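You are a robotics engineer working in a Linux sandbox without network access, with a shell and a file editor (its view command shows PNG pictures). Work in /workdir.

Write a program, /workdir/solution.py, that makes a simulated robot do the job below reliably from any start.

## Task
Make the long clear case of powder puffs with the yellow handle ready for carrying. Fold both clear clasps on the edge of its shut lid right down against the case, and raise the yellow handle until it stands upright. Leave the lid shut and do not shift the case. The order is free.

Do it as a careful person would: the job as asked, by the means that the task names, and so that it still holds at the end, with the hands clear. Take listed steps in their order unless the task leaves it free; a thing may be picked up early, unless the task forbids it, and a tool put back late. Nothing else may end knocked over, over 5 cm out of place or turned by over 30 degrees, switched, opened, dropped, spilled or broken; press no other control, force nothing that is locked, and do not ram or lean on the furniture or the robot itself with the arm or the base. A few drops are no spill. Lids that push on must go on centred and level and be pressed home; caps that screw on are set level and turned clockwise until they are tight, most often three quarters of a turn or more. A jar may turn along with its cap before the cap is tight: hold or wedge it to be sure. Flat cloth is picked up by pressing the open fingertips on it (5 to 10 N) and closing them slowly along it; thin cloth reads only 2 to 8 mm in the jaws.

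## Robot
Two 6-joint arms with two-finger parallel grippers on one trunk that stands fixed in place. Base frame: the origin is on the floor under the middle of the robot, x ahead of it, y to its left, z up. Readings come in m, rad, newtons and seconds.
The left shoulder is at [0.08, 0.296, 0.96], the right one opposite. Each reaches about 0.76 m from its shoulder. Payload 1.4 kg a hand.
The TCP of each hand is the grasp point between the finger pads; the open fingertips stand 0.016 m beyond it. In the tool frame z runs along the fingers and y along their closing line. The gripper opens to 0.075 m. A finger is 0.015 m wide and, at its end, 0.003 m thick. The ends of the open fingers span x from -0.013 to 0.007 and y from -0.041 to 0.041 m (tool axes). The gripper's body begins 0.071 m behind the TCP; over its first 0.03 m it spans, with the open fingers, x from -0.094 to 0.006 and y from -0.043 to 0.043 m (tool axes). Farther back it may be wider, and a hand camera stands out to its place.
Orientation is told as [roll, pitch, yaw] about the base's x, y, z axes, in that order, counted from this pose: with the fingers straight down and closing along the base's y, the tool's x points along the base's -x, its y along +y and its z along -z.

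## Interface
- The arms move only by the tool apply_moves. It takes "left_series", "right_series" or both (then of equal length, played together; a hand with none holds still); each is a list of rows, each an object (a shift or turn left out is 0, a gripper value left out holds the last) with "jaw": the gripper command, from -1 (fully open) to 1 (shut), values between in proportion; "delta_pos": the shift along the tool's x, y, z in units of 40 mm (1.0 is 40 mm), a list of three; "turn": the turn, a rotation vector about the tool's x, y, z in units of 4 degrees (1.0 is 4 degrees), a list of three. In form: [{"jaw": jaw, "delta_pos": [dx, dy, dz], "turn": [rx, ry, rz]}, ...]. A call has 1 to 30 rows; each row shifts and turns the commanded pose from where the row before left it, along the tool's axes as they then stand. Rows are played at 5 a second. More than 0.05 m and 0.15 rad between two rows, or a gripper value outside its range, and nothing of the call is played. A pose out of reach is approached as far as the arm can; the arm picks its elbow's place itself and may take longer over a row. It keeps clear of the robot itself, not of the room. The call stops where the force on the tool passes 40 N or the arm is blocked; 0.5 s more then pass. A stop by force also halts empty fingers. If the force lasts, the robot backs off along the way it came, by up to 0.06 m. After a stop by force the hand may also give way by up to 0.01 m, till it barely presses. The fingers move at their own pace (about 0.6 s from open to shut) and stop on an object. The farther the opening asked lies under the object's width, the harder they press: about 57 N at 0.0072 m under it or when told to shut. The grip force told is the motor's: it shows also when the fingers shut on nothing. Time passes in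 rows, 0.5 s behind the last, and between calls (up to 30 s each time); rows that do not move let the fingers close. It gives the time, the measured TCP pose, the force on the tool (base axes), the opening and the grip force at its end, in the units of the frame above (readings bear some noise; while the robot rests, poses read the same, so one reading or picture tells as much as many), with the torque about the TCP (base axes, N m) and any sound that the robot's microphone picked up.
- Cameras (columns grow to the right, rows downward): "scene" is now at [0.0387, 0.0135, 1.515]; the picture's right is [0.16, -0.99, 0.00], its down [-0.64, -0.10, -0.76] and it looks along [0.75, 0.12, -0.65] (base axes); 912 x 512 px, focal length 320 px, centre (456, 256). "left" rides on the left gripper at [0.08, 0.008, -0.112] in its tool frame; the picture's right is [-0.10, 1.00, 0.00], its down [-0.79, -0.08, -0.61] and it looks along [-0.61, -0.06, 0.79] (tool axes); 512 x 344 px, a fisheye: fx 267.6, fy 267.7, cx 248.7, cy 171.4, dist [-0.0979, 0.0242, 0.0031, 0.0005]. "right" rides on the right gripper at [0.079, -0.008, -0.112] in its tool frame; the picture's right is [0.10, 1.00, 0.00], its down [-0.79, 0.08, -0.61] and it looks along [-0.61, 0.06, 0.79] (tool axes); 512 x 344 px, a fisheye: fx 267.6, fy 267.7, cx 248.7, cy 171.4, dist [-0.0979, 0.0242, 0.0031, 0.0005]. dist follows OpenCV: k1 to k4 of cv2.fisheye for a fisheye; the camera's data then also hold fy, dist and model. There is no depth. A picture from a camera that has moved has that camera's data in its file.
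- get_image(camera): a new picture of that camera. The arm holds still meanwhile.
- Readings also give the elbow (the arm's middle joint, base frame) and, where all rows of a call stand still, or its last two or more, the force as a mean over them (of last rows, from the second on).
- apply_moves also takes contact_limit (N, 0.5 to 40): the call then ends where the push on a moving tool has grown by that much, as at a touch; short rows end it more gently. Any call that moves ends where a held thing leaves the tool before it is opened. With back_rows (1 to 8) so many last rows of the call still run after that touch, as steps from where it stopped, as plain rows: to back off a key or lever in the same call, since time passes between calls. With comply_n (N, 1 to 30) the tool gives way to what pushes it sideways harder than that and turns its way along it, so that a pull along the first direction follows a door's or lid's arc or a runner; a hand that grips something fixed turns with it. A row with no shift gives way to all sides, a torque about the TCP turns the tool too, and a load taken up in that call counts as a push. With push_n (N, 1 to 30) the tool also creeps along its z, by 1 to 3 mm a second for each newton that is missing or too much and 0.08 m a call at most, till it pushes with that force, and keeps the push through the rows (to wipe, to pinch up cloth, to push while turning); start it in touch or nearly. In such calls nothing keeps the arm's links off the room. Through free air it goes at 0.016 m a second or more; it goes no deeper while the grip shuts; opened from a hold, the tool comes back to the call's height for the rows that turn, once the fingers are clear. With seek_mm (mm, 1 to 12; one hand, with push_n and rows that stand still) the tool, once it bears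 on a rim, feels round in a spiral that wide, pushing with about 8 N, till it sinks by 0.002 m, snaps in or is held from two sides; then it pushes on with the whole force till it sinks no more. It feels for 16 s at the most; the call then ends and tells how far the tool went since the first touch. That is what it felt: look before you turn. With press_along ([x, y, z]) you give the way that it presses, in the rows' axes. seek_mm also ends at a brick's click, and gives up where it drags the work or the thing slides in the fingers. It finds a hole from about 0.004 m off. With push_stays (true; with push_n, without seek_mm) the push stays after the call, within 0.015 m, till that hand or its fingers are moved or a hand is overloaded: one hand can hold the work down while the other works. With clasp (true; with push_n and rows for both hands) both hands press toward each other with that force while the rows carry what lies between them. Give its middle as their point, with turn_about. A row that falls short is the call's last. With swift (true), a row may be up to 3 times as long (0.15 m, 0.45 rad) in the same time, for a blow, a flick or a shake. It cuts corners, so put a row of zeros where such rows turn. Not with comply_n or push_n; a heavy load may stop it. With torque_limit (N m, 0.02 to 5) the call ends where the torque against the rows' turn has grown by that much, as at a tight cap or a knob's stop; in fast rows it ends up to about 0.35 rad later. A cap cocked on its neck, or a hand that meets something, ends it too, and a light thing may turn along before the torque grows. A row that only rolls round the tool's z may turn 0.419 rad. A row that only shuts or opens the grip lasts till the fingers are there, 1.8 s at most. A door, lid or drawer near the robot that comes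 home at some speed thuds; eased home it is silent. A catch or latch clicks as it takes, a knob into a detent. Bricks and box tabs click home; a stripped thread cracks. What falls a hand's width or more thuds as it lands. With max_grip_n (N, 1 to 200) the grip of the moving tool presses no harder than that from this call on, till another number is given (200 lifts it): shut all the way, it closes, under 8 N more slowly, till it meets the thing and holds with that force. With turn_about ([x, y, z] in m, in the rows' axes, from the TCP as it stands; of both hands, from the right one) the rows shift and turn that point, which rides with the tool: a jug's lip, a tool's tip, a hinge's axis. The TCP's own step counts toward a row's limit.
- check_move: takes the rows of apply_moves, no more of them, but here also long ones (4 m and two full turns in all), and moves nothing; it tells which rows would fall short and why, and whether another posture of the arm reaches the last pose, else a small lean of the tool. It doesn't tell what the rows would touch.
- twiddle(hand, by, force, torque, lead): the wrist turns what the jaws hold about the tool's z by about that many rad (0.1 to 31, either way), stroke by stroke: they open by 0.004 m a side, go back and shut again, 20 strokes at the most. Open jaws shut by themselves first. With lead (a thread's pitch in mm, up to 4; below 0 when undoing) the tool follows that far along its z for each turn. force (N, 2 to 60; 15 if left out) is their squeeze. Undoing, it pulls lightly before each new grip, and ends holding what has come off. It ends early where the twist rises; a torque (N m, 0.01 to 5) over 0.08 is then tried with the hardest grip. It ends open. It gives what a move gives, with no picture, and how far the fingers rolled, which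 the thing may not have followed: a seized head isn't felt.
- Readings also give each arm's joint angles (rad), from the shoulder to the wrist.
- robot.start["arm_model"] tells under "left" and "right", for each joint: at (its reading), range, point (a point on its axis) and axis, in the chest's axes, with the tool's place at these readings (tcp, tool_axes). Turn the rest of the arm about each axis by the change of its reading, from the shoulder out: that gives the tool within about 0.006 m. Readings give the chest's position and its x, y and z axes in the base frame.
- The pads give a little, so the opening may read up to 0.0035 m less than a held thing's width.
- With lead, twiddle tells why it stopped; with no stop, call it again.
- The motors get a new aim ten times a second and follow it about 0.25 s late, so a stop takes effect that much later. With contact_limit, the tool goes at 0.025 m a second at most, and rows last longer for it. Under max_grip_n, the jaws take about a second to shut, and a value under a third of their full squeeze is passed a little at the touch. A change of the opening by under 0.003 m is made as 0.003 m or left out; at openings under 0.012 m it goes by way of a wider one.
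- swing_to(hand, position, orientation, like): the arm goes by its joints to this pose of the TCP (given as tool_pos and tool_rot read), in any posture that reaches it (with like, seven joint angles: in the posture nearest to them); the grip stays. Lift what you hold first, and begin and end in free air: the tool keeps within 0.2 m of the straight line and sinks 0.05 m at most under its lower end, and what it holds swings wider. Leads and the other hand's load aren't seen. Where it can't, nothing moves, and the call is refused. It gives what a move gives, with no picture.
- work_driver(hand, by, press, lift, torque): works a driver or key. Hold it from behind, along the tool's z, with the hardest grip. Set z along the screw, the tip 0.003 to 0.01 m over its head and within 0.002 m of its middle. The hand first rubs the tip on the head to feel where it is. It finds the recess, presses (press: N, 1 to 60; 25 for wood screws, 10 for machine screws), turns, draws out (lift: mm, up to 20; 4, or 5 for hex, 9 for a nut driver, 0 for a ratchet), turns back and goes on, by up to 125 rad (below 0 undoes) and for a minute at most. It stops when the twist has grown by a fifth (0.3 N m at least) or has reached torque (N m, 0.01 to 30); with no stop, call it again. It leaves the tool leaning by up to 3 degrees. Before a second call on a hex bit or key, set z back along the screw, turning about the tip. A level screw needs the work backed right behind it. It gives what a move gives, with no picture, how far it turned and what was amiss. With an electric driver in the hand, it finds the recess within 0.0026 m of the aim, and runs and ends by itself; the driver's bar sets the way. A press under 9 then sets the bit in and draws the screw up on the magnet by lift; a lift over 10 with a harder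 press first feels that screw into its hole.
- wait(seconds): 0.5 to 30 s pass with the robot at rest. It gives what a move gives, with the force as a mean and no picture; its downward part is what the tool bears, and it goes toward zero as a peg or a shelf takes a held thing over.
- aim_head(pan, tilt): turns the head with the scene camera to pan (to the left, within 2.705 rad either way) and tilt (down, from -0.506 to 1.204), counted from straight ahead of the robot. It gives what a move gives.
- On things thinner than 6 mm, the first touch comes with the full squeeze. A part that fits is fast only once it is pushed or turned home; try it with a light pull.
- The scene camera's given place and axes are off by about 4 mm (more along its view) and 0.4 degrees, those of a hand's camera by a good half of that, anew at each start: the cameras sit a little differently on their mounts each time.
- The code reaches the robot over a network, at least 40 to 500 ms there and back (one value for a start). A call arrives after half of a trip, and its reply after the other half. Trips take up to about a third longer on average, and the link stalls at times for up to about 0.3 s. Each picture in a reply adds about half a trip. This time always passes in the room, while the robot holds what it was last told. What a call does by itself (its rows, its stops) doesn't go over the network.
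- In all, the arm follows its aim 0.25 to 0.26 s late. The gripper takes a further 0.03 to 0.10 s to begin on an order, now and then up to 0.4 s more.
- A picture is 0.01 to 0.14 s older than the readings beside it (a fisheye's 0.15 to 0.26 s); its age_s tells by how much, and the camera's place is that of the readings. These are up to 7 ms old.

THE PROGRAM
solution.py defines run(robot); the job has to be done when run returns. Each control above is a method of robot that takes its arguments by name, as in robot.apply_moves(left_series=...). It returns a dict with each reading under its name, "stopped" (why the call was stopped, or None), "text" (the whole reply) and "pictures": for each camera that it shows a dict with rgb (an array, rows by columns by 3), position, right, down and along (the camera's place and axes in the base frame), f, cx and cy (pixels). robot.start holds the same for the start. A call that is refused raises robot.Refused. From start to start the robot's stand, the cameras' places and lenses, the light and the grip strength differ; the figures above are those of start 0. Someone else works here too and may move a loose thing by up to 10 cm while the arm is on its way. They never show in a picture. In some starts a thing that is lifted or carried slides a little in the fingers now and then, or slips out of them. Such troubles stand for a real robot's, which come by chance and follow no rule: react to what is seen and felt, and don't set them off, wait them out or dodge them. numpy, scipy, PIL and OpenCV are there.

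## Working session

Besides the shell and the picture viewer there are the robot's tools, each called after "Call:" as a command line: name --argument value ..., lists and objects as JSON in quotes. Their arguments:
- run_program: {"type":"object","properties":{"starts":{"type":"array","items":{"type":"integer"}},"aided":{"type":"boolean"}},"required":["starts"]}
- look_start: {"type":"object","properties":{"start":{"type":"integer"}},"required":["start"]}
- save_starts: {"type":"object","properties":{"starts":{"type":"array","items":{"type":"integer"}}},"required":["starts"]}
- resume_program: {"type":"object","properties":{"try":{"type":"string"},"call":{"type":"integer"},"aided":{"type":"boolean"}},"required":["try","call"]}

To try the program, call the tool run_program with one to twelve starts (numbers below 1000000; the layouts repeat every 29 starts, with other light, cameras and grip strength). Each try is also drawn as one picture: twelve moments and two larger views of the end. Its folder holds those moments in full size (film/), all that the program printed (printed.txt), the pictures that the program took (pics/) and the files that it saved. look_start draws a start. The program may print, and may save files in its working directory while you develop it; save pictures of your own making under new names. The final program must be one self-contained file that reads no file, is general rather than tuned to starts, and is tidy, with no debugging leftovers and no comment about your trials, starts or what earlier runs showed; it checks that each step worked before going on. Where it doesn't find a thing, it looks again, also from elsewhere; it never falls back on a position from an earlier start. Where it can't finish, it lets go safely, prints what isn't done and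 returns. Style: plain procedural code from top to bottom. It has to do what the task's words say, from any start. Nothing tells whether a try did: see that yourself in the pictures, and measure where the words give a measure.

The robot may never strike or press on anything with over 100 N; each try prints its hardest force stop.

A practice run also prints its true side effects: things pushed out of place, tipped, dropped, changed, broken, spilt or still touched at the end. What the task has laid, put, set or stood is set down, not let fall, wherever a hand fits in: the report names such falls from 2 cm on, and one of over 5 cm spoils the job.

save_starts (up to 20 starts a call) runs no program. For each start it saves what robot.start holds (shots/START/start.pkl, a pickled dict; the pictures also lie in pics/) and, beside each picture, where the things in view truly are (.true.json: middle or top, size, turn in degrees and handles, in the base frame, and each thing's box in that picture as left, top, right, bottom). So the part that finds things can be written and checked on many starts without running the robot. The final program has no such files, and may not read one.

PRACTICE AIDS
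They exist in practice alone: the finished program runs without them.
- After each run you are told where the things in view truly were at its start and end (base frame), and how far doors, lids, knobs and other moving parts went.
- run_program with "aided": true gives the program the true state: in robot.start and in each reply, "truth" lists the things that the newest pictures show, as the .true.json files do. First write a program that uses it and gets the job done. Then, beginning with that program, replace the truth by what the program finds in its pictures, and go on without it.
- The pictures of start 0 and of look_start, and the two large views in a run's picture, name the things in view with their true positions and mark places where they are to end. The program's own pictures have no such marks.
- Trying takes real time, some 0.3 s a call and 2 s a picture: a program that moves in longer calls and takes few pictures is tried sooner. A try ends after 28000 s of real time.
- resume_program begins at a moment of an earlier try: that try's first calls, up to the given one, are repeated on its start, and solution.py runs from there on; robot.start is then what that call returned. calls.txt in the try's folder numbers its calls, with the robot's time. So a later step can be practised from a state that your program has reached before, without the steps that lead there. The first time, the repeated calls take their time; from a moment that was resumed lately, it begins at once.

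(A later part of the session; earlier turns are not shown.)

Call:
run_program --starts '[5800,5834,5880,5889,5917,5953,5977,6013,6036,6073,6103,6143]'

```text
start 5800: the program ran to its end; ended at 128 s after 66 calls; force stops 0; side effects: none; picture: runs/042_start5800/film.png
truly, at the start (base frame, m): left clasp middle [0.455, 0.135, 0.817], turned to 74.8 degrees (shut 0.0, open 100.0); carry handle middle [0.572, 0.148, 0.829], turned to -0.0 degrees (shut 0.0, open 90.0); stained powder puff middle [0.46, 0.207, 0.779]; powder puff middle [0.468, 0.199, 0.778]; powder puff middle [0.478, 0.196, 0.779]; powder puff middle [0.484, 0.191, 0.78]; powder puff middle [0.492, 0.175, 0.777]; powder puff middle [0.508, 0.167, 0.78]; powder puff middle [0.51, 0.157, 0.777]; puff case lid middle [0.552, 0.127, 0.822], turned to -0.0 degrees (shut 0.0, open 184.0); powder puff middle [0.525, 0.154, 0.778]; powder puff middle [0.525, 0.142, 0.777]; powder puff middle [0.543, 0.139, 0.779]; powder puff middle [0.543, 0.127, 0.777]; puff case middle [0.55, 0.125, 0.779], turned -45.0 degrees; powder puff middle [0.554, 0.115, 0.775]
truly, at the end (base frame, m): left clasp middle [0.463, 0.143, 0.807], turned to -0.0 degrees (shut 0.0, open 100.0); right clasp middle [0.567, 0.038, 0.807], turned to -0.0 degrees (shut 0.0, open 100.0); carry handle middle [0.555, 0.13, 0.858], turned to 88.2 degrees (shut 0.0, open 90.0); stained powder puff middle [0.464, 0.21, 0.779]; powder puff middle [0.472, 0.202, 0.778]; powder puff middle [0.482, 0.199, 0.779]; powder puff middle [0.488, 0.194, 0.78]; powder puff middle [0.496, 0.178, 0.777]; powder compact lid middle [0.243, 0.685, 0.799], turned to 110.0 degrees (shut 0.0, open 125.0); powder compact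 middle [0.198, 0.651, 0.756], turned -53.0 degrees; powder puff middle [0.505, 0.175, 0.776]; powder puff middle [0.511, 0.17, 0.78]; powder puff middle [0.514, 0.159, 0.777]; powder puff middle [0.529, 0.157, 0.778]; powder puff middle [0.528, 0.145, 0.777]; puff case lid middle [0.555, 0.13, 0.822], turned to -0.0 degrees (shut 0.0, open 184.0)
truly, parts that move: left clasp turns from 0 (shut) to 100 (open) degrees: 74.8 at the start, -0 to 74.8 on the way, -0 at the end; carry handle turns from 0 (shut) to 90 (open) degrees: -0 at the start, -0 to 88.2 on the way, 88.2 at the end; puff case lid turns from 0 (shut) to 184 (open) degrees: -0 at the start, -0 to -0 on the way, -0 at the end; powder compact lid turns from 0 (shut) to 125 (open) degrees: 110 at the start, 110 to 110 on the way, 110 at the end; right clasp turns from 0 (shut) to 100 (open) degrees: 74.8 at the start, -0 to 74.8 on the way, -0 at the end
Both clasps clicked shut and the handle stands upright.

start 5834: the program ran to its end; ended at 155 s after 77 calls; force stops 0; side effects: none; picture: runs/042_start5834/film.png
truly, at the start (base frame, m): left clasp middle [0.317, -0.326, 0.817], turned to 74.8 degrees (shut 0.0, open 100.0); right clasp middle [0.317, -0.474, 0.817], turned to 74.8 degrees (shut 0.0, open 100.0); carry handle middle [0.409, -0.4, 0.829], turned to -0.0 degrees (shut 0.0, open 90.0); puff case lid middle [0.38, -0.4, 0.822], turned to -0.0 degrees (shut 0.0, open 184.0); powder puff middle [0.377, -0.341, 0.78]; powder puff middle [0.372, -0.371, 0.777]; powder puff middle [0.372, -0.35, 0.777]; powder puff middle [0.38, -0.363, 0.778]; powder puff middle [0.382, -0.386, 0.779]; powder puff middle [0.374, -0.395, 0.777]; powder puff middle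 [0.371, -0.325, 0.777]; powder puff middle [0.376, -0.333, 0.776]; powder puff middle [0.377, -0.308, 0.78]; powder puff middle [0.375, -0.421, 0.778]; powder puff middle [0.373, -0.411, 0.775]; powder puff middle [0.376, -0.299, 0.779]
truly, at the end (base frame, m): left clasp middle [0.321, -0.327, 0.807], turned to -0.0 degrees (shut 0.0, open 100.0); right clasp middle [0.325, -0.475, 0.807], turned to -0.0 degrees (shut 0.0, open 100.0); carry handle middle [0.379, -0.4, 0.858], turned to 90.7 degrees (shut 0.0, open 90.0); puff case lid middle [0.38, -0.4, 0.822], turned to -0.0 degrees (shut 0.0, open 184.0); powder puff middle [0.371, -0.371, 0.777]; powder puff middle [0.37, -0.35, 0.777]; powder puff middle [0.375, -0.341, 0.78]; powder puff middle [0.373, -0.394, 0.777]; powder puff middle [0.381, -0.386, 0.779]; powder puff middle [0.379, -0.362, 0.778]; powder puff middle [0.369, -0.325, 0.777]; powder puff middle [0.375, -0.42, 0.778]; powder puff middle [0.373, -0.411, 0.775]; powder puff middle [0.374, -0.333, 0.776]; powder puff middle [0.37, -0.43, 0.777]; powder puff middle [0.374, -0.307, 0.78]
truly, parts that move: left clasp turns from 0 (shut) to 100 (open) degrees: 74.8 at the start, -0 to 74.8 on the way, -0 at the end; right clasp turns from 0 (shut) to 100 (open) degrees: 74.8 at the start, -0 to 74.8 on the way, -0 at the end; carry handle turns from 0 (shut) to 90 (open) degrees: -0 at the start, -0 to 93 on the way, 90.7 at the end; puff case lid turns from 0 (shut) to 184 (open) degrees: -0 at the start, -0 to -0 on the way, -0 at the end
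Both clasps clicked shut and the handle stands upright.

start 5880: the program ran to its end; ended at 155 s after 81 calls; force stops 0; side effects: none; picture: runs/042_start5880/film.png
truly, at the start (base frame, m): left clasp middle [0.384, 0.065, 0.817], turned to 74.8 degrees (shut 0.0, open 100.0); right clasp middle [0.489, -0.04, 0.817], turned to 74.8 degrees (shut 0.0, open 100.0); carry handle middle [0.501, 0.077, 0.829], turned to -0.0 degrees (shut 0.0, open 90.0); stained powder puff middle [0.39, 0.136, 0.779]; powder puff middle [0.398, 0.128, 0.778]; powder puff middle [0.407, 0.125, 0.779]; powder puff middle [0.413, 0.12, 0.78]; powder puff middle [0.421, 0.104, 0.777]; powder puff middle [0.431, 0.101, 0.776]; powder puff middle [0.437, 0.096, 0.78]; puff case lid middle [0.481, 0.057, 0.822], turned to -0.0 degrees (shut 0.0, open 184.0); powder puff middle [0.44, 0.086, 0.777]; powder puff middle [0.455, 0.084, 0.778]; powder puff middle [0.455, 0.071, 0.777]; powder puff middle [0.473, 0.068, 0.779]; powder puff middle [0.473, 0.057, 0.777]
truly, at the end (base frame, m): left clasp middle [0.388, 0.073, 0.807], turned to -0.0 degrees (shut 0.0, open 100.0); right clasp middle [0.493, -0.031, 0.807], turned to -0.0 degrees (shut 0.0, open 100.0); carry handle middle [0.479, 0.059, 0.858], turned to 94.6 degrees (shut 0.0, open 90.0); powder compact lid middle [0.172, 0.614, 0.799], turned to 110.0 degrees (shut 0.0, open 125.0); stained powder puff middle [0.389, 0.14, 0.779]; powder puff middle [0.397, 0.131, 0.778]; powder puff middle [0.406, 0.129, 0.779]; powder puff middle [0.413, 0.124, 0.78]; powder puff middle [0.421, 0.107, 0.777]; powder puff middle [0.43, 0.105, 0.776]; powder puff middle [0.436, 0.1, 0.78]; powder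 puff middle [0.439, 0.09, 0.777]; powder puff middle [0.454, 0.087, 0.778]; locking flap middle [0.658, 0.421, 0.893], turned to -0.0 degrees (shut 0.0, open 100.0); powder puff middle [0.454, 0.075, 0.777]; puff case lid middle [0.48, 0.061, 0.822], turned to -0.0 degrees (shut 0.0, open 184.0)
truly, parts that move: left clasp turns from 0 (shut) to 100 (open) degrees: 74.8 at the start, -0 to 74.8 on the way, -0 at the end; right clasp turns from 0 (shut) to 100 (open) degrees: 74.8 at the start, -0 to 74.8 on the way, -0 at the end; carry handle turns from 0 (shut) to 90 (open) degrees: -0 at the start, -0 to 94.6 on the way, 94.6 at the end; puff case lid turns from 0 (shut) to 184 (open) degrees: -0 at the start, -0 to -0 on the way, -0 at the end; powder compact lid turns from 0 (shut) to 125 (open) degrees: 110 at the start, 110 to 110 on the way, 110 at the end; locking flap turns from 0 (shut) to 100 (open) degrees: -0 at the start, -0 to -0 on the way, -0 at the end
Both clasps clicked shut and the handle stands upright.

start 5889: the program ran to its end; ended at 125 s after 62 calls; force stops 0; side effects: none; picture: runs/042_start5889/film.png
truly, at the start (base frame, m): left clasp middle [0.455, 0.065, 0.817], turned to 74.8 degrees (shut 0.0, open 100.0); right clasp middle [0.56, -0.04, 0.817], turned to 74.8 degrees (shut 0.0, open 100.0); carry handle middle [0.572, 0.077, 0.829], turned to -0.0 degrees (shut 0.0, open 90.0); stained powder puff middle [0.46, 0.136, 0.779]; powder puff middle [0.468, 0.128, 0.778]; powder puff middle [0.478, 0.125, 0.779]; powder puff middle [0.484, 0.12, 0.78]; powder puff middle [0.492, 0.104, 0.777]; powder puff middle [0.501, 0.101, 0.776]; powder puff middle [0.508, 0.096, 0.78]; powder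 puff middle [0.51, 0.086, 0.777]; powder puff middle [0.525, 0.084, 0.778]; powder puff middle [0.525, 0.071, 0.777]; puff case lid middle [0.552, 0.057, 0.822], turned to -0.0 degrees (shut 0.0, open 184.0); powder puff middle [0.543, 0.068, 0.779]; powder puff middle [0.543, 0.057, 0.777]
truly, at the end (base frame, m): left clasp middle [0.466, 0.072, 0.807], turned to -0.0 degrees (shut 0.0, open 100.0); right clasp middle [0.572, -0.031, 0.807], turned to -0.0 degrees (shut 0.0, open 100.0); carry handle middle [0.559, 0.062, 0.858], turned to 87.0 degrees (shut 0.0, open 90.0); powder compact lid middle [0.243, 0.614, 0.799], turned to 110.0 degrees (shut 0.0, open 125.0); powder compact middle [0.198, 0.58, 0.756], turned -53.0 degrees; stained powder puff middle [0.466, 0.139, 0.779]; powder puff middle [0.474, 0.131, 0.778]; powder puff middle [0.483, 0.128, 0.779]; powder puff middle [0.49, 0.123, 0.78]; powder puff middle [0.498, 0.107, 0.777]; swatch tile middle [0.078, 0.658, 0.753], turned -41.0 degrees; powder puff middle [0.507, 0.105, 0.776]; powder puff middle [0.514, 0.1, 0.78]; powder puff middle [0.516, 0.089, 0.777]
truly, parts that move: left clasp turns from 0 (shut) to 100 (open) degrees: 74.8 at the start, -0 to 74.8 on the way, -0 at the end; right clasp turns from 0 (shut) to 100 (open) degrees: 74.8 at the start, -0 to 74.8 on the way, -0 at the end; carry handle turns from 0 (shut) to 90 (open) degrees: -0 at the start, -0 to 87 on the way, 87 at the end; puff case lid turns from 0 (shut) to 184 (open) degrees: -0 at the start, -0 to -0 on the way, -0 at the end; powder compact lid turns from 0 (shut) to 125 (open) degrees: 110 at the start, 110 to 110 on the way, 110 at the end
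Both clasps clicked shut and the handle stands upright.

start 5917: the program ran to its end; ended at 144 s after 70 calls; force stops 0; side effects: none; picture: runs/042_start5917/film.png
truly, at the start (base frame, m): left clasp middle [0.42, 0.029, 0.817], turned to 74.8 degrees (shut 0.0, open 100.0); carry handle middle [0.537, 0.042, 0.829], turned to -0.0 degrees (shut 0.0, open 90.0); stained powder puff middle [0.425, 0.101, 0.779]; powder puff middle [0.433, 0.092, 0.778]; powder puff middle [0.443, 0.09, 0.779]; powder puff middle [0.449, 0.084, 0.78]; powder puff middle [0.457, 0.068, 0.777]; powder puff middle [0.466, 0.066, 0.776]; powder puff middle [0.472, 0.061, 0.78]; powder puff middle [0.475, 0.051, 0.777]; puff case lid middle [0.516, 0.021, 0.822], turned to -0.0 degrees (shut 0.0, open 184.0); powder puff middle [0.49, 0.048, 0.778]; powder puff middle [0.49, 0.036, 0.777]; powder puff middle [0.508, 0.032, 0.779]; powder puff middle [0.508, 0.021, 0.777]; puff case middle [0.514, 0.019, 0.779], turned -45.0 degrees
truly, at the end (base frame, m): left clasp middle [0.423, 0.032, 0.807], turned to -0.0 degrees (shut 0.0, open 100.0); right clasp middle [0.53, -0.07, 0.807], turned to -0.0 degrees (shut 0.0, open 100.0); carry handle middle [0.516, 0.023, 0.858], turned to 87.8 degrees (shut 0.0, open 90.0); powder compact lid middle [0.208, 0.579, 0.799], turned to 110.0 degrees (shut 0.0, open 125.0); powder compact middle [0.163, 0.544, 0.756], turned -53.0 degrees; stained powder puff middle [0.423, 0.099, 0.779]; powder puff middle [0.431, 0.091, 0.778]; powder puff middle [0.44, 0.089, 0.779]; powder puff middle [0.447, 0.084, 0.78]; powder puff middle [0.455, 0.068, 0.777]; swatch tile middle [0.042, 0.622, 0.753], turned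 -41.0 degrees; powder puff middle [0.465, 0.065, 0.776]; powder puff middle [0.471, 0.061, 0.78]; powder puff middle [0.474, 0.05, 0.777]; powder puff middle [0.489, 0.048, 0.778]
truly, parts that move: left clasp turns from 0 (shut) to 100 (open) degrees: 74.8 at the start, -0 to 74.8 on the way, -0 at the end; carry handle turns from 0 (shut) to 90 (open) degrees: -0 at the start, -0 to 87.8 on the way, 87.8 at the end; puff case lid turns from 0 (shut) to 184 (open) degrees: -0 at the start, -0 to 0.1 on the way, -0 at the end; powder compact lid turns from 0 (shut) to 125 (open) degrees: 110 at the start, 110 to 110 on the way, 110 at the end; right clasp turns from 0 (shut) to 100 (open) degrees: 74.8 at the start, -0 to 74.8 on the way, -0 at the end
Both clasps clicked shut and the handle stands upright.

start 5953: the program ran to its end; ended at 143 s after 71 calls; force stops 0; side effects: none; picture: runs/042_start5953/film.png
truly, at the start (base frame, m): left clasp middle [0.455, 0.065, 0.817], turned to 74.8 degrees (shut 0.0, open 100.0); carry handle middle [0.572, 0.077, 0.829], turned to -0.0 degrees (shut 0.0, open 90.0); stained powder puff middle [0.46, 0.136, 0.779]; powder puff middle [0.468, 0.128, 0.778]; powder puff middle [0.478, 0.125, 0.779]; powder puff middle [0.484, 0.12, 0.78]; powder puff middle [0.492, 0.104, 0.777]; powder puff middle [0.501, 0.101, 0.776]; powder puff middle [0.508, 0.096, 0.78]; powder puff middle [0.51, 0.086, 0.777]; powder puff middle [0.525, 0.084, 0.778]; puff case lid middle [0.552, 0.057, 0.822], turned to -0.0 degrees (shut 0.0, open 184.0); powder puff middle [0.525, 0.071, 0.777]; powder puff middle [0.543, 0.068, 0.779]; powder puff middle [0.543, 0.057, 0.777]; puff case middle [0.55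, 0.055, 0.779], turned -45.0 degrees
truly, at the end (base frame, m): left clasp middle [0.462, 0.074, 0.807], turned to -0.0 degrees (shut 0.0, open 100.0); right clasp middle [0.565, -0.033, 0.807], turned to -0.0 degrees (shut 0.0, open 100.0); carry handle middle [0.555, 0.06, 0.858], turned to 89.0 degrees (shut 0.0, open 90.0); powder compact lid middle [0.243, 0.614, 0.799], turned to 110.0 degrees (shut 0.0, open 125.0); powder compact middle [0.198, 0.58, 0.756], turned -53.0 degrees; stained powder puff middle [0.465, 0.141, 0.779]; powder puff middle [0.473, 0.132, 0.778]; powder puff middle [0.482, 0.13, 0.779]; powder puff middle [0.488, 0.124, 0.78]; powder puff middle [0.496, 0.108, 0.777]; powder puff middle [0.505, 0.105, 0.776]; powder puff middle [0.511, 0.1, 0.78]; powder puff middle [0.514, 0.09, 0.777]
truly, parts that move: left clasp turns from 0 (shut) to 100 (open) degrees: 74.8 at the start, -0 to 74.8 on the way, -0 at the end; carry handle turns from 0 (shut) to 90 (open) degrees: -0 at the start, -0 to 89 on the way, 89 at the end; puff case lid turns from 0 (shut) to 184 (open) degrees: -0 at the start, -0 to 0.2 on the way, -0 at the end; powder compact lid turns from 0 (shut) to 125 (open) degrees: 110 at the start, 110 to 110 on the way, 110 at the end; right clasp turns from 0 (shut) to 100 (open) degrees: 74.8 at the start, 0 to 74.8 on the way, -0 at the end
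Both clasps clicked shut and the handle stands upright.

start 5977: the program ran to its end; ended at 132 s after 70 calls; force stops 0; side effects: none; picture: runs/042_start5977/film.png
truly, at the start (base frame, m): left clasp middle [0.455, 0.135, 0.817], turned to 74.8 degrees (shut 0.0, open 100.0); right clasp middle [0.56, 0.031, 0.817], turned to 74.8 degrees (shut 0.0, open 100.0); carry handle middle [0.572, 0.148, 0.829], turned to -0.0 degrees (shut 0.0, open 90.0); stained powder puff middle [0.46, 0.207, 0.779]; powder puff middle [0.468, 0.199, 0.778]; powder puff middle [0.478, 0.196, 0.779]; powder puff middle [0.484, 0.191, 0.78]; powder puff middle [0.492, 0.175, 0.777]; powder puff middle [0.501, 0.172, 0.776]; powder puff middle [0.508, 0.167, 0.78]; powder puff middle [0.51, 0.157, 0.777]; powder puff middle [0.525, 0.154, 0.778]; puff case lid middle [0.552, 0.127, 0.822], turned to -0.0 degrees (shut 0.0, open 184.0); powder puff middle [0.525, 0.142, 0.777]; powder puff middle [0.543, 0.139, 0.779]; powder puff middle [0.543, 0.127, 0.777]
truly, at the end (base frame, m): left clasp middle [0.461, 0.144, 0.807], turned to -0.0 degrees (shut 0.0, open 100.0); right clasp middle [0.567, 0.041, 0.807], turned to -0.0 degrees (shut 0.0, open 100.0); carry handle middle [0.553, 0.133, 0.858], turned to 89.6 degrees (shut 0.0, open 90.0); stained powder puff middle [0.461, 0.211, 0.779]; powder puff middle [0.469, 0.203, 0.778]; powder puff middle [0.478, 0.201, 0.779]; powder puff middle [0.485, 0.195, 0.78]; powder puff middle [0.493, 0.179, 0.777]; powder compact lid middle [0.243, 0.685, 0.799], turned to 110.0 degrees (shut 0.0, open 125.0); powder compact middle [0.198, 0.651, 0.756], turned -53.0 degrees; powder puff middle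 [0.502, 0.177, 0.776]; powder puff middle [0.509, 0.172, 0.78]; powder puff middle [0.511, 0.162, 0.777]; powder puff middle [0.526, 0.159, 0.778]; powder puff middle [0.526, 0.147, 0.777]; puff case lid middle [0.553, 0.133, 0.822], turned to -0.0 degrees (shut 0.0, open 184.0)
truly, parts that move: left clasp turns from 0 (shut) to 100 (open) degrees: 74.8 at the start, -0 to 74.8 on the way, -0 at the end; right clasp turns from 0 (shut) to 100 (open) degrees: 74.8 at the start, -0 to 74.8 on the way, -0 at the end; carry handle turns from 0 (shut) to 90 (open) degrees: -0 at the start, -0 to 89.6 on the way, 89.6 at the end; puff case lid turns from 0 (shut) to 184 (open) degrees: -0 at the start, -0 to 0.1 on the way, -0 at the end; powder compact lid turns from 0 (shut) to 125 (open) degrees: 110 at the start, 110 to 110 on the way, 110 at the end
Both clasps clicked shut and the handle stands upright.

start 6013: the program ran to its end; ended at 146 s after 67 calls; force stops 0; side effects: none; picture: runs/042_start6013/film.png
truly, at the start (base frame, m): left clasp middle [0.455, 0.065, 0.817], turned to 74.8 degrees (shut 0.0, open 100.0); carry handle middle [0.572, 0.077, 0.829], turned to -0.0 degrees (shut 0.0, open 90.0); stained powder puff middle [0.46, 0.136, 0.779]; powder puff middle [0.469, 0.128, 0.778]; powder puff middle [0.478, 0.125, 0.779]; powder puff middle [0.484, 0.12, 0.78]; powder puff middle [0.492, 0.104, 0.777]; powder puff middle [0.508, 0.096, 0.78]; powder puff middle [0.51, 0.086, 0.777]; powder puff middle [0.525, 0.083, 0.778]; puff case lid middle [0.552, 0.057, 0.822], turned to -0.0 degrees (shut 0.0, open 184.0); powder puff middle [0.525, 0.071, 0.777]; powder puff middle [0.543, 0.068, 0.779]; powder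 puff middle [0.543, 0.056, 0.777]; puff case middle [0.55, 0.055, 0.779], turned -45.0 degrees; powder puff middle [0.554, 0.044, 0.775]
truly, at the end (base frame, m): left clasp middle [0.465, 0.073, 0.807], turned to -0.0 degrees (shut 0.0, open 100.0); right clasp middle [0.57, -0.032, 0.807], turned to -0.0 degrees (shut 0.0, open 100.0); carry handle middle [0.558, 0.061, 0.858], turned to 87.6 degrees (shut 0.0, open 90.0); powder compact lid middle [0.243, 0.614, 0.799], turned to 110.0 degrees (shut 0.0, open 125.0); powder compact middle [0.198, 0.58, 0.756], turned -53.0 degrees; stained powder puff middle [0.466, 0.14, 0.779]; powder puff middle [0.474, 0.131, 0.778]; powder puff middle [0.483, 0.129, 0.779]; powder puff middle [0.49, 0.123, 0.78]; powder puff middle [0.498, 0.107, 0.777]; swatch tile middle [0.078, 0.658, 0.753], turned -41.0 degrees; powder puff middle [0.507, 0.105, 0.776]; powder puff middle [0.513, 0.1, 0.78]; powder puff middle [0.516, 0.089, 0.777]
truly, parts that move: left clasp turns from 0 (shut) to 100 (open) degrees: 74.8 at the start, -0 to 74.8 on the way, -0 at the end; carry handle turns from 0 (shut) to 90 (open) degrees: -0 at the start, -0 to 87.6 on the way, 87.6 at the end; puff case lid turns from 0 (shut) to 184 (open) degrees: -0 at the start, -0 to -0 on the way, -0 at the end; powder compact lid turns from 0 (shut) to 125 (open) degrees: 110 at the start, 110 to 110 on the way, 110 at the end; right clasp turns from 0 (shut) to 100 (open) degrees: 74.8 at the start, -0 to 74.8 on the way, -0 at the end
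Both clasps clicked shut and the handle stands upright.

start 6036: the program ran to its end; ended at 164 s after 75 calls; force stops 0; side effects: none; picture: runs/042_start6036/film.png
truly, at the start (base frame, m): left clasp middle [0.42, 0.029, 0.817], turned to 74.8 degrees (shut 0.0, open 100.0); carry handle middle [0.537, 0.042, 0.829], turned to -0.0 degrees (shut 0.0, open 90.0); stained powder puff middle [0.425, 0.101, 0.779]; powder puff middle [0.433, 0.093, 0.778]; powder puff middle [0.443, 0.09, 0.779]; powder puff middle [0.449, 0.085, 0.78]; powder puff middle [0.457, 0.068, 0.777]; powder puff middle [0.466, 0.066, 0.776]; powder puff middle [0.472, 0.061, 0.78]; powder puff middle [0.475, 0.051, 0.777]; powder puff middle [0.49, 0.048, 0.778]; puff case lid middle [0.516, 0.021, 0.822], turned to -0.0 degrees (shut 0.0, open 184.0); powder puff middle [0.49, 0.036, 0.777]; powder puff middle [0.508, 0.033, 0.779]; powder puff middle [0.508, 0.021, 0.777]; powder puff middle [0.519, 0.009, 0.775]
truly, at the end (base frame, m): left clasp middle [0.423, 0.032, 0.807], turned to -0.0 degrees (shut 0.0, open 100.0); right clasp middle [0.53, -0.07, 0.807], turned to -0.0 degrees (shut 0.0, open 100.0); carry handle middle [0.516, 0.022, 0.858], turned to 88.7 degrees (shut 0.0, open 90.0); powder compact lid middle [0.208, 0.579, 0.799], turned to 110.0 degrees (shut 0.0, open 125.0); powder compact middle [0.162, 0.545, 0.756], turned -53.0 degrees; stained powder puff middle [0.423, 0.099, 0.779]; powder puff middle [0.431, 0.091, 0.778]; powder puff middle [0.441, 0.089, 0.779]; powder puff middle [0.447, 0.084, 0.78]; powder puff middle [0.455, 0.067, 0.777]; swatch tile middle [0.042, 0.622, 0.753], turned -41.0 degrees; powder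 puff middle [0.465, 0.065, 0.776]; powder puff middle [0.471, 0.06, 0.78]; powder puff middle [0.474, 0.05, 0.777]; locking flap middle [0.693, 0.385, 0.893], turned to -0.0 degrees (shut 0.0, open 100.0); powder puff middle [0.489, 0.048, 0.778]
truly, parts that move: left clasp turns from 0 (shut) to 100 (open) degrees: 74.8 at the start, -0 to 74.8 on the way, -0 at the end; carry handle turns from 0 (shut) to 90 (open) degrees: -0 at the start, -0 to 88.7 on the way, 88.7 at the end; puff case lid turns from 0 (shut) to 184 (open) degrees: -0 at the start, -0 to -0 on the way, -0 at the end; powder compact lid turns from 0 (shut) to 125 (open) degrees: 110 at the start, 110 to 110 on the way, 110 at the end; right clasp turns from 0 (shut) to 100 (open) degrees: 74.8 at the start, -0 to 74.8 on the way, -0 at the end; locking flap turns from 0 (shut) to 100 (open) degrees: -0 at the start, -0 to -0 on the way, -0 at the end
Both clasps clicked shut and the handle stands upright.

start 6073: the program ran to its end; ended at 132 s after 66 calls; force stops 0; side effects: none; picture: runs/042_start6073/film.png
truly, at the start (base frame, m): left clasp middle [0.455, 0.065, 0.817], turned to 74.8 degrees (shut 0.0, open 100.0); carry handle middle [0.572, 0.077, 0.829], turned to -0.0 degrees (shut 0.0, open 90.0); stained powder puff middle [0.46, 0.136, 0.779]; powder puff middle [0.468, 0.128, 0.778]; powder puff middle [0.478, 0.125, 0.779]; powder puff middle [0.484, 0.12, 0.78]; powder puff middle [0.492, 0.104, 0.777]; powder puff middle [0.501, 0.101, 0.776]; powder puff middle [0.508, 0.096, 0.78]; powder puff middle [0.51, 0.086, 0.777]; powder puff middle [0.525, 0.084, 0.778]; powder puff middle [0.525, 0.071, 0.777]; puff case lid middle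 [0.552, 0.057, 0.822], turned to -0.0 degrees (shut 0.0, open 184.0); powder puff middle [0.543, 0.068, 0.779]; powder puff middle [0.543, 0.057, 0.777]; puff case middle [0.55, 0.055, 0.779], turned -45.0 degrees
truly, at the end (base frame, m): left clasp middle [0.458, 0.068, 0.807], turned to -0.0 degrees (shut 0.0, open 100.0); right clasp middle [0.564, -0.035, 0.807], turned to -0.0 degrees (shut 0.0, open 100.0); carry handle middle [0.552, 0.058, 0.858], turned to 87.3 degrees (shut 0.0, open 90.0); powder compact lid middle [0.243, 0.614, 0.799], turned to 110.0 degrees (shut 0.0, open 125.0); powder compact middle [0.198, 0.58, 0.756], turned -53.0 degrees; stained powder puff middle [0.459, 0.135, 0.779]; powder puff middle [0.466, 0.127, 0.778]; powder puff middle [0.476, 0.125, 0.779]; powder puff middle [0.482, 0.12, 0.78]; powder puff middle [0.491, 0.103, 0.777]; powder puff middle [0.5, 0.101, 0.776]; swatch tile middle [0.078, 0.658, 0.753], turned -41.0 degrees; powder puff middle [0.506, 0.096, 0.78]; powder puff middle [0.509, 0.085, 0.777]; powder puff middle [0.524, 0.083, 0.778]
truly, parts that move: left clasp turns from 0 (shut) to 100 (open) degrees: 74.8 at the start, -0 to 74.8 on the way, -0 at the end; carry handle turns from 0 (shut) to 90 (open) degrees: -0 at the start, -0 to 87.3 on the way, 87.3 at the end; puff case lid turns from 0 (shut) to 184 (open) degrees: -0 at the start, -0 to 0.2 on the way, -0 at the end; powder compact lid turns from 0 (shut) to 125 (open) degrees: 110 at the start, 110 to 110 on the way, 110 at the end; right clasp turns from 0 (shut) to 100 (open) degrees: 74.8 at the start, -0 to 74.8 on the way, -0 at the end
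Both clasps clicked shut and the handle stands upright.

start 6103: the program ran to its end; ended at 167 s after 71 calls; force stops 0; side effects: none; picture: runs/042_start6103/film.png
truly, at the start (base frame, m): left clasp middle [0.42, 0.029, 0.817], turned to 74.8 degrees (shut 0.0, open 100.0); carry handle middle [0.537, 0.042, 0.829], turned to -0.0 degrees (shut 0.0, open 90.0); stained powder puff middle [0.425, 0.101, 0.779]; powder puff middle [0.433, 0.092, 0.778]; powder puff middle [0.443, 0.09, 0.779]; powder puff middle [0.449, 0.084, 0.78]; puff case lid middle [0.516, 0.021, 0.822], turned to -0.0 degrees (shut 0.0, open 184.0); powder puff middle [0.457, 0.068, 0.777]; powder puff middle [0.475, 0.051, 0.777]; powder puff middle [0.49, 0.036, 0.777]; powder puff middle [0.466, 0.066, 0.776]; powder puff middle [0.472, 0.061, 0.78]; powder puff middle [0.508, 0.021, 0.777]; powder puff middle [0.49, 0.048, 0.778]; powder puff middle [0.508, 0.032, 0.779]; powder puff middle [0.519, 0.008, 0.775]
truly, at the end (base frame, m): left clasp middle [0.425, 0.035, 0.807], turned to -0.0 degrees (shut 0.0, open 100.0); right clasp middle [0.531, -0.068, 0.807], turned to -0.0 degrees (shut 0.0, open 100.0); carry handle middle [0.516, 0.023, 0.858], turned to 92.9 degrees (shut 0.0, open 90.0); powder compact lid middle [0.208, 0.579, 0.799], turned to 110.0 degrees (shut 0.0, open 125.0); powder compact middle [0.163, 0.544, 0.756], turned -53.0 degrees; stained powder puff middle [0.424, 0.102, 0.779]; powder puff middle [0.433, 0.094, 0.778]; powder puff middle [0.442, 0.091, 0.779]; powder puff middle [0.448, 0.086, 0.78]; powder puff middle [0.457, 0.07, 0.777]; swatch tile middle [0.042, 0.622, 0.753], turned -41.0 degrees; powder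 puff middle [0.466, 0.068, 0.776]; powder puff middle [0.473, 0.063, 0.78]; locking flap middle [0.693, 0.385, 0.893], turned to -0.0 degrees (shut 0.0, open 100.0); powder puff middle [0.475, 0.053, 0.777]
truly, parts that move: left clasp turns from 0 (shut) to 100 (open) degrees: 74.8 at the start, -0 to 74.8 on the way, -0 at the end; carry handle turns from 0 (shut) to 90 (open) degrees: -0 at the start, -0 to 92.9 on the way, 92.9 at the end; puff case lid turns from 0 (shut) to 184 (open) degrees: -0 at the start, -0 to 0.2 on the way, -0 at the end; powder compact lid turns from 0 (shut) to 125 (open) degrees: 110 at the start, 110 to 110 on the way, 110 at the end; right clasp turns from 0 (shut) to 100 (open) degrees: 74.8 at the start, -0 to 74.8 on the way, -0 at the end; locking flap turns from 0 (shut) to 100 (open) degrees: -0 at the start, -0 to -0 on the way, -0 at the end
Both clasps clicked shut and the handle stands upright.

start 6143: the program ran to its end; ended at 168 s after 73 calls; force stops 0; side effects: none; picture: runs/042_start6143/film.png
truly, at the start (base frame, m): carry handle middle [0.572, 0.077, 0.829], turned to -0.0 degrees (shut 0.0, open 90.0); stained powder puff middle [0.46, 0.136, 0.779]; powder puff middle [0.468, 0.128, 0.778]; powder puff middle [0.478, 0.125, 0.779]; powder puff middle [0.484, 0.12, 0.78]; powder puff middle [0.492, 0.104, 0.777]; powder puff middle [0.501, 0.101, 0.776]; powder puff middle [0.508, 0.096, 0.78]; powder puff middle [0.51, 0.086, 0.777]; puff case lid middle [0.552, 0.057, 0.822], turned to -0.0 degrees (shut 0.0, open 184.0); powder puff middle [0.525, 0.084, 0.778]; powder puff middle [0.525, 0.071, 0.777]; powder puff middle [0.543, 0.057, 0.777]; powder puff middle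 [0.566, 0.028, 0.777]; powder puff middle [0.554, 0.044, 0.775]; powder puff middle [0.562, 0.038, 0.778]
truly, at the end (base frame, m): left clasp middle [0.459, 0.074, 0.807], turned to -0.0 degrees (shut 0.0, open 100.0); right clasp middle [0.562, -0.032, 0.807], turned to -0.0 degrees (shut 0.0, open 100.0); carry handle middle [0.552, 0.06, 0.858], turned to 89.3 degrees (shut 0.0, open 90.0); powder compact lid middle [0.243, 0.614, 0.799], turned to 110.0 degrees (shut 0.0, open 125.0); powder compact middle [0.198, 0.58, 0.756], turned -53.0 degrees; stained powder puff middle [0.461, 0.141, 0.779]; powder puff middle [0.469, 0.132, 0.778]; powder puff middle [0.479, 0.13, 0.779]; powder puff middle [0.485, 0.124, 0.78]; powder puff middle [0.493, 0.108, 0.777]; powder puff middle [0.502, 0.105, 0.776]; powder puff middle [0.508, 0.1, 0.78]; powder puff middle [0.51, 0.09, 0.777]
truly, parts that move: carry handle turns from 0 (shut) to 90 (open) degrees: -0 at the start, -0 to 89.3 on the way, 89.3 at the end; puff case lid turns from 0 (shut) to 184 (open) degrees: -0 at the start, -0 to 0.3 on the way, -0 at the end; powder compact lid turns from 0 (shut) to 125 (open) degrees: 110 at the start, 110 to 110 on the way, 110 at the end; left clasp turns from 0 (shut) to 100 (open) degrees: 74.8 at the start, -0 to 74.8 on the way, -0 at the end; right clasp turns from 0 (shut) to 100 (open) degrees: 74.8 at the start, -0 to 74.8 on the way, -0 at the end
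Both clasps clicked shut and the handle stands upright.
```

```bash
cd /workdir/runs && for d in 042_*; do echo "$d $(awk '{printf "%s", substr($4,1,1)}' $d/calls.txt)"; done; cmp /workdir/solution.py 042_start5800/solution.py && echo "solution.py is the tested file"
```

```text
042_start5800 caagcagagaaaaaaaaaaaacagagaaaaaaaaaaaaaagaagagagagaaaaaagaaagaaaga
042_start5834 cccccaagcccaagagaaaaaaaaaaaaaacagagaaaaaaaaaaaaagagagagagaaaaaagaaagaaagaaaga
042_start5880 caaagcaagagaaaaaaaaaaaacaagagaaaaaaaaaaaaaagagagagagaaaaaagaaagaaaagaaagaaagaaaga
042_start5889 caagcaagagaaaaaaaaaaaacagagaaaaaaaaaaaaaagagagagagaaaaaagaaaga
042_start5917 caagcagaagaaaaaaaaaaaaaacagagaaaaaaaaaaaaaaagagagagagaaaaaagaaaagaaaga
042_start5953 caaagcagagaaaaaaaaaaaaaacagagaaaaaaaaaaaaaagagagagaaagaaaaaaagaaagaaaga
042_start5977 caaagcaaagaagaaaaaaaaaaaacagagaaaaaaaaaaaaaagagagagaagaaaaaagaaagaaaga
042_start6013 caaagcagagaaaaaaaaaaaacagagaaaaaaaaaaaaaaagagagagagaaaaaagaaagaaaga
042_start6036 caagcaagagaaaaaaaaaaaacaagagaaaaaaaaaaaaaaagaagagagagaaaaaagaaaagaaaagaaaga
042_start6073 caaagcagaaagaaaaaaaaaaaacagagaaaaaaaaaaaaaaaagagagagagaaaaaagaaaga
042_start6103 caaagcagagaaaaaaaaaaaacagagaaaaaaaaaaaaaaaagagagagaaagaaaaaagaaaagaaaga
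042_start6143 caaagcagagaaaaaaaaaaaaaacaagagaaaaaaaaaaaaaaagagagagaagaaaaaaaagaaagaaaga
solution.py is the tested file
```

View /workdir/runs/042_start5880/film.png

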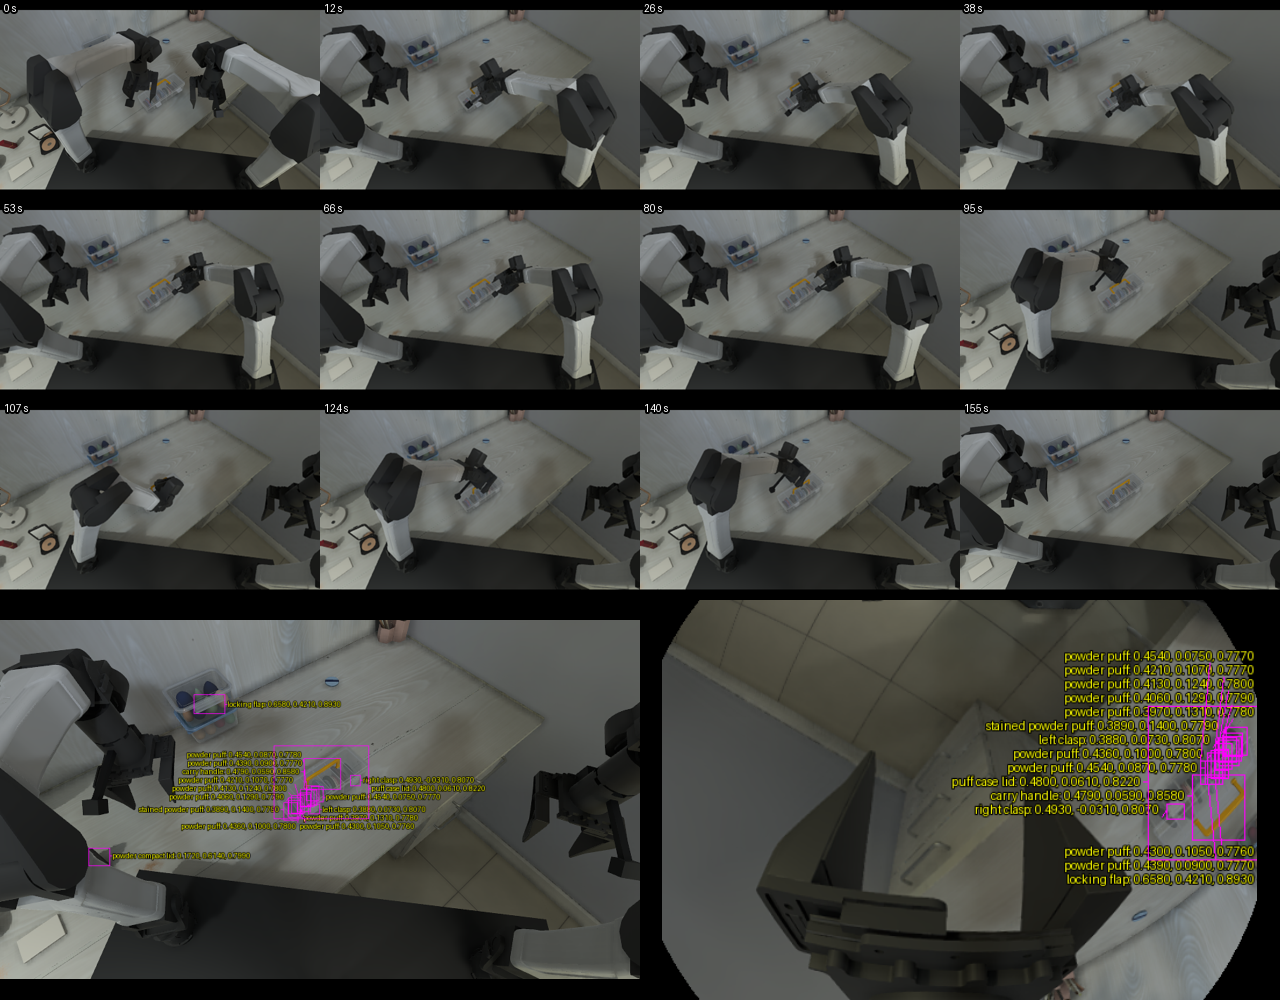

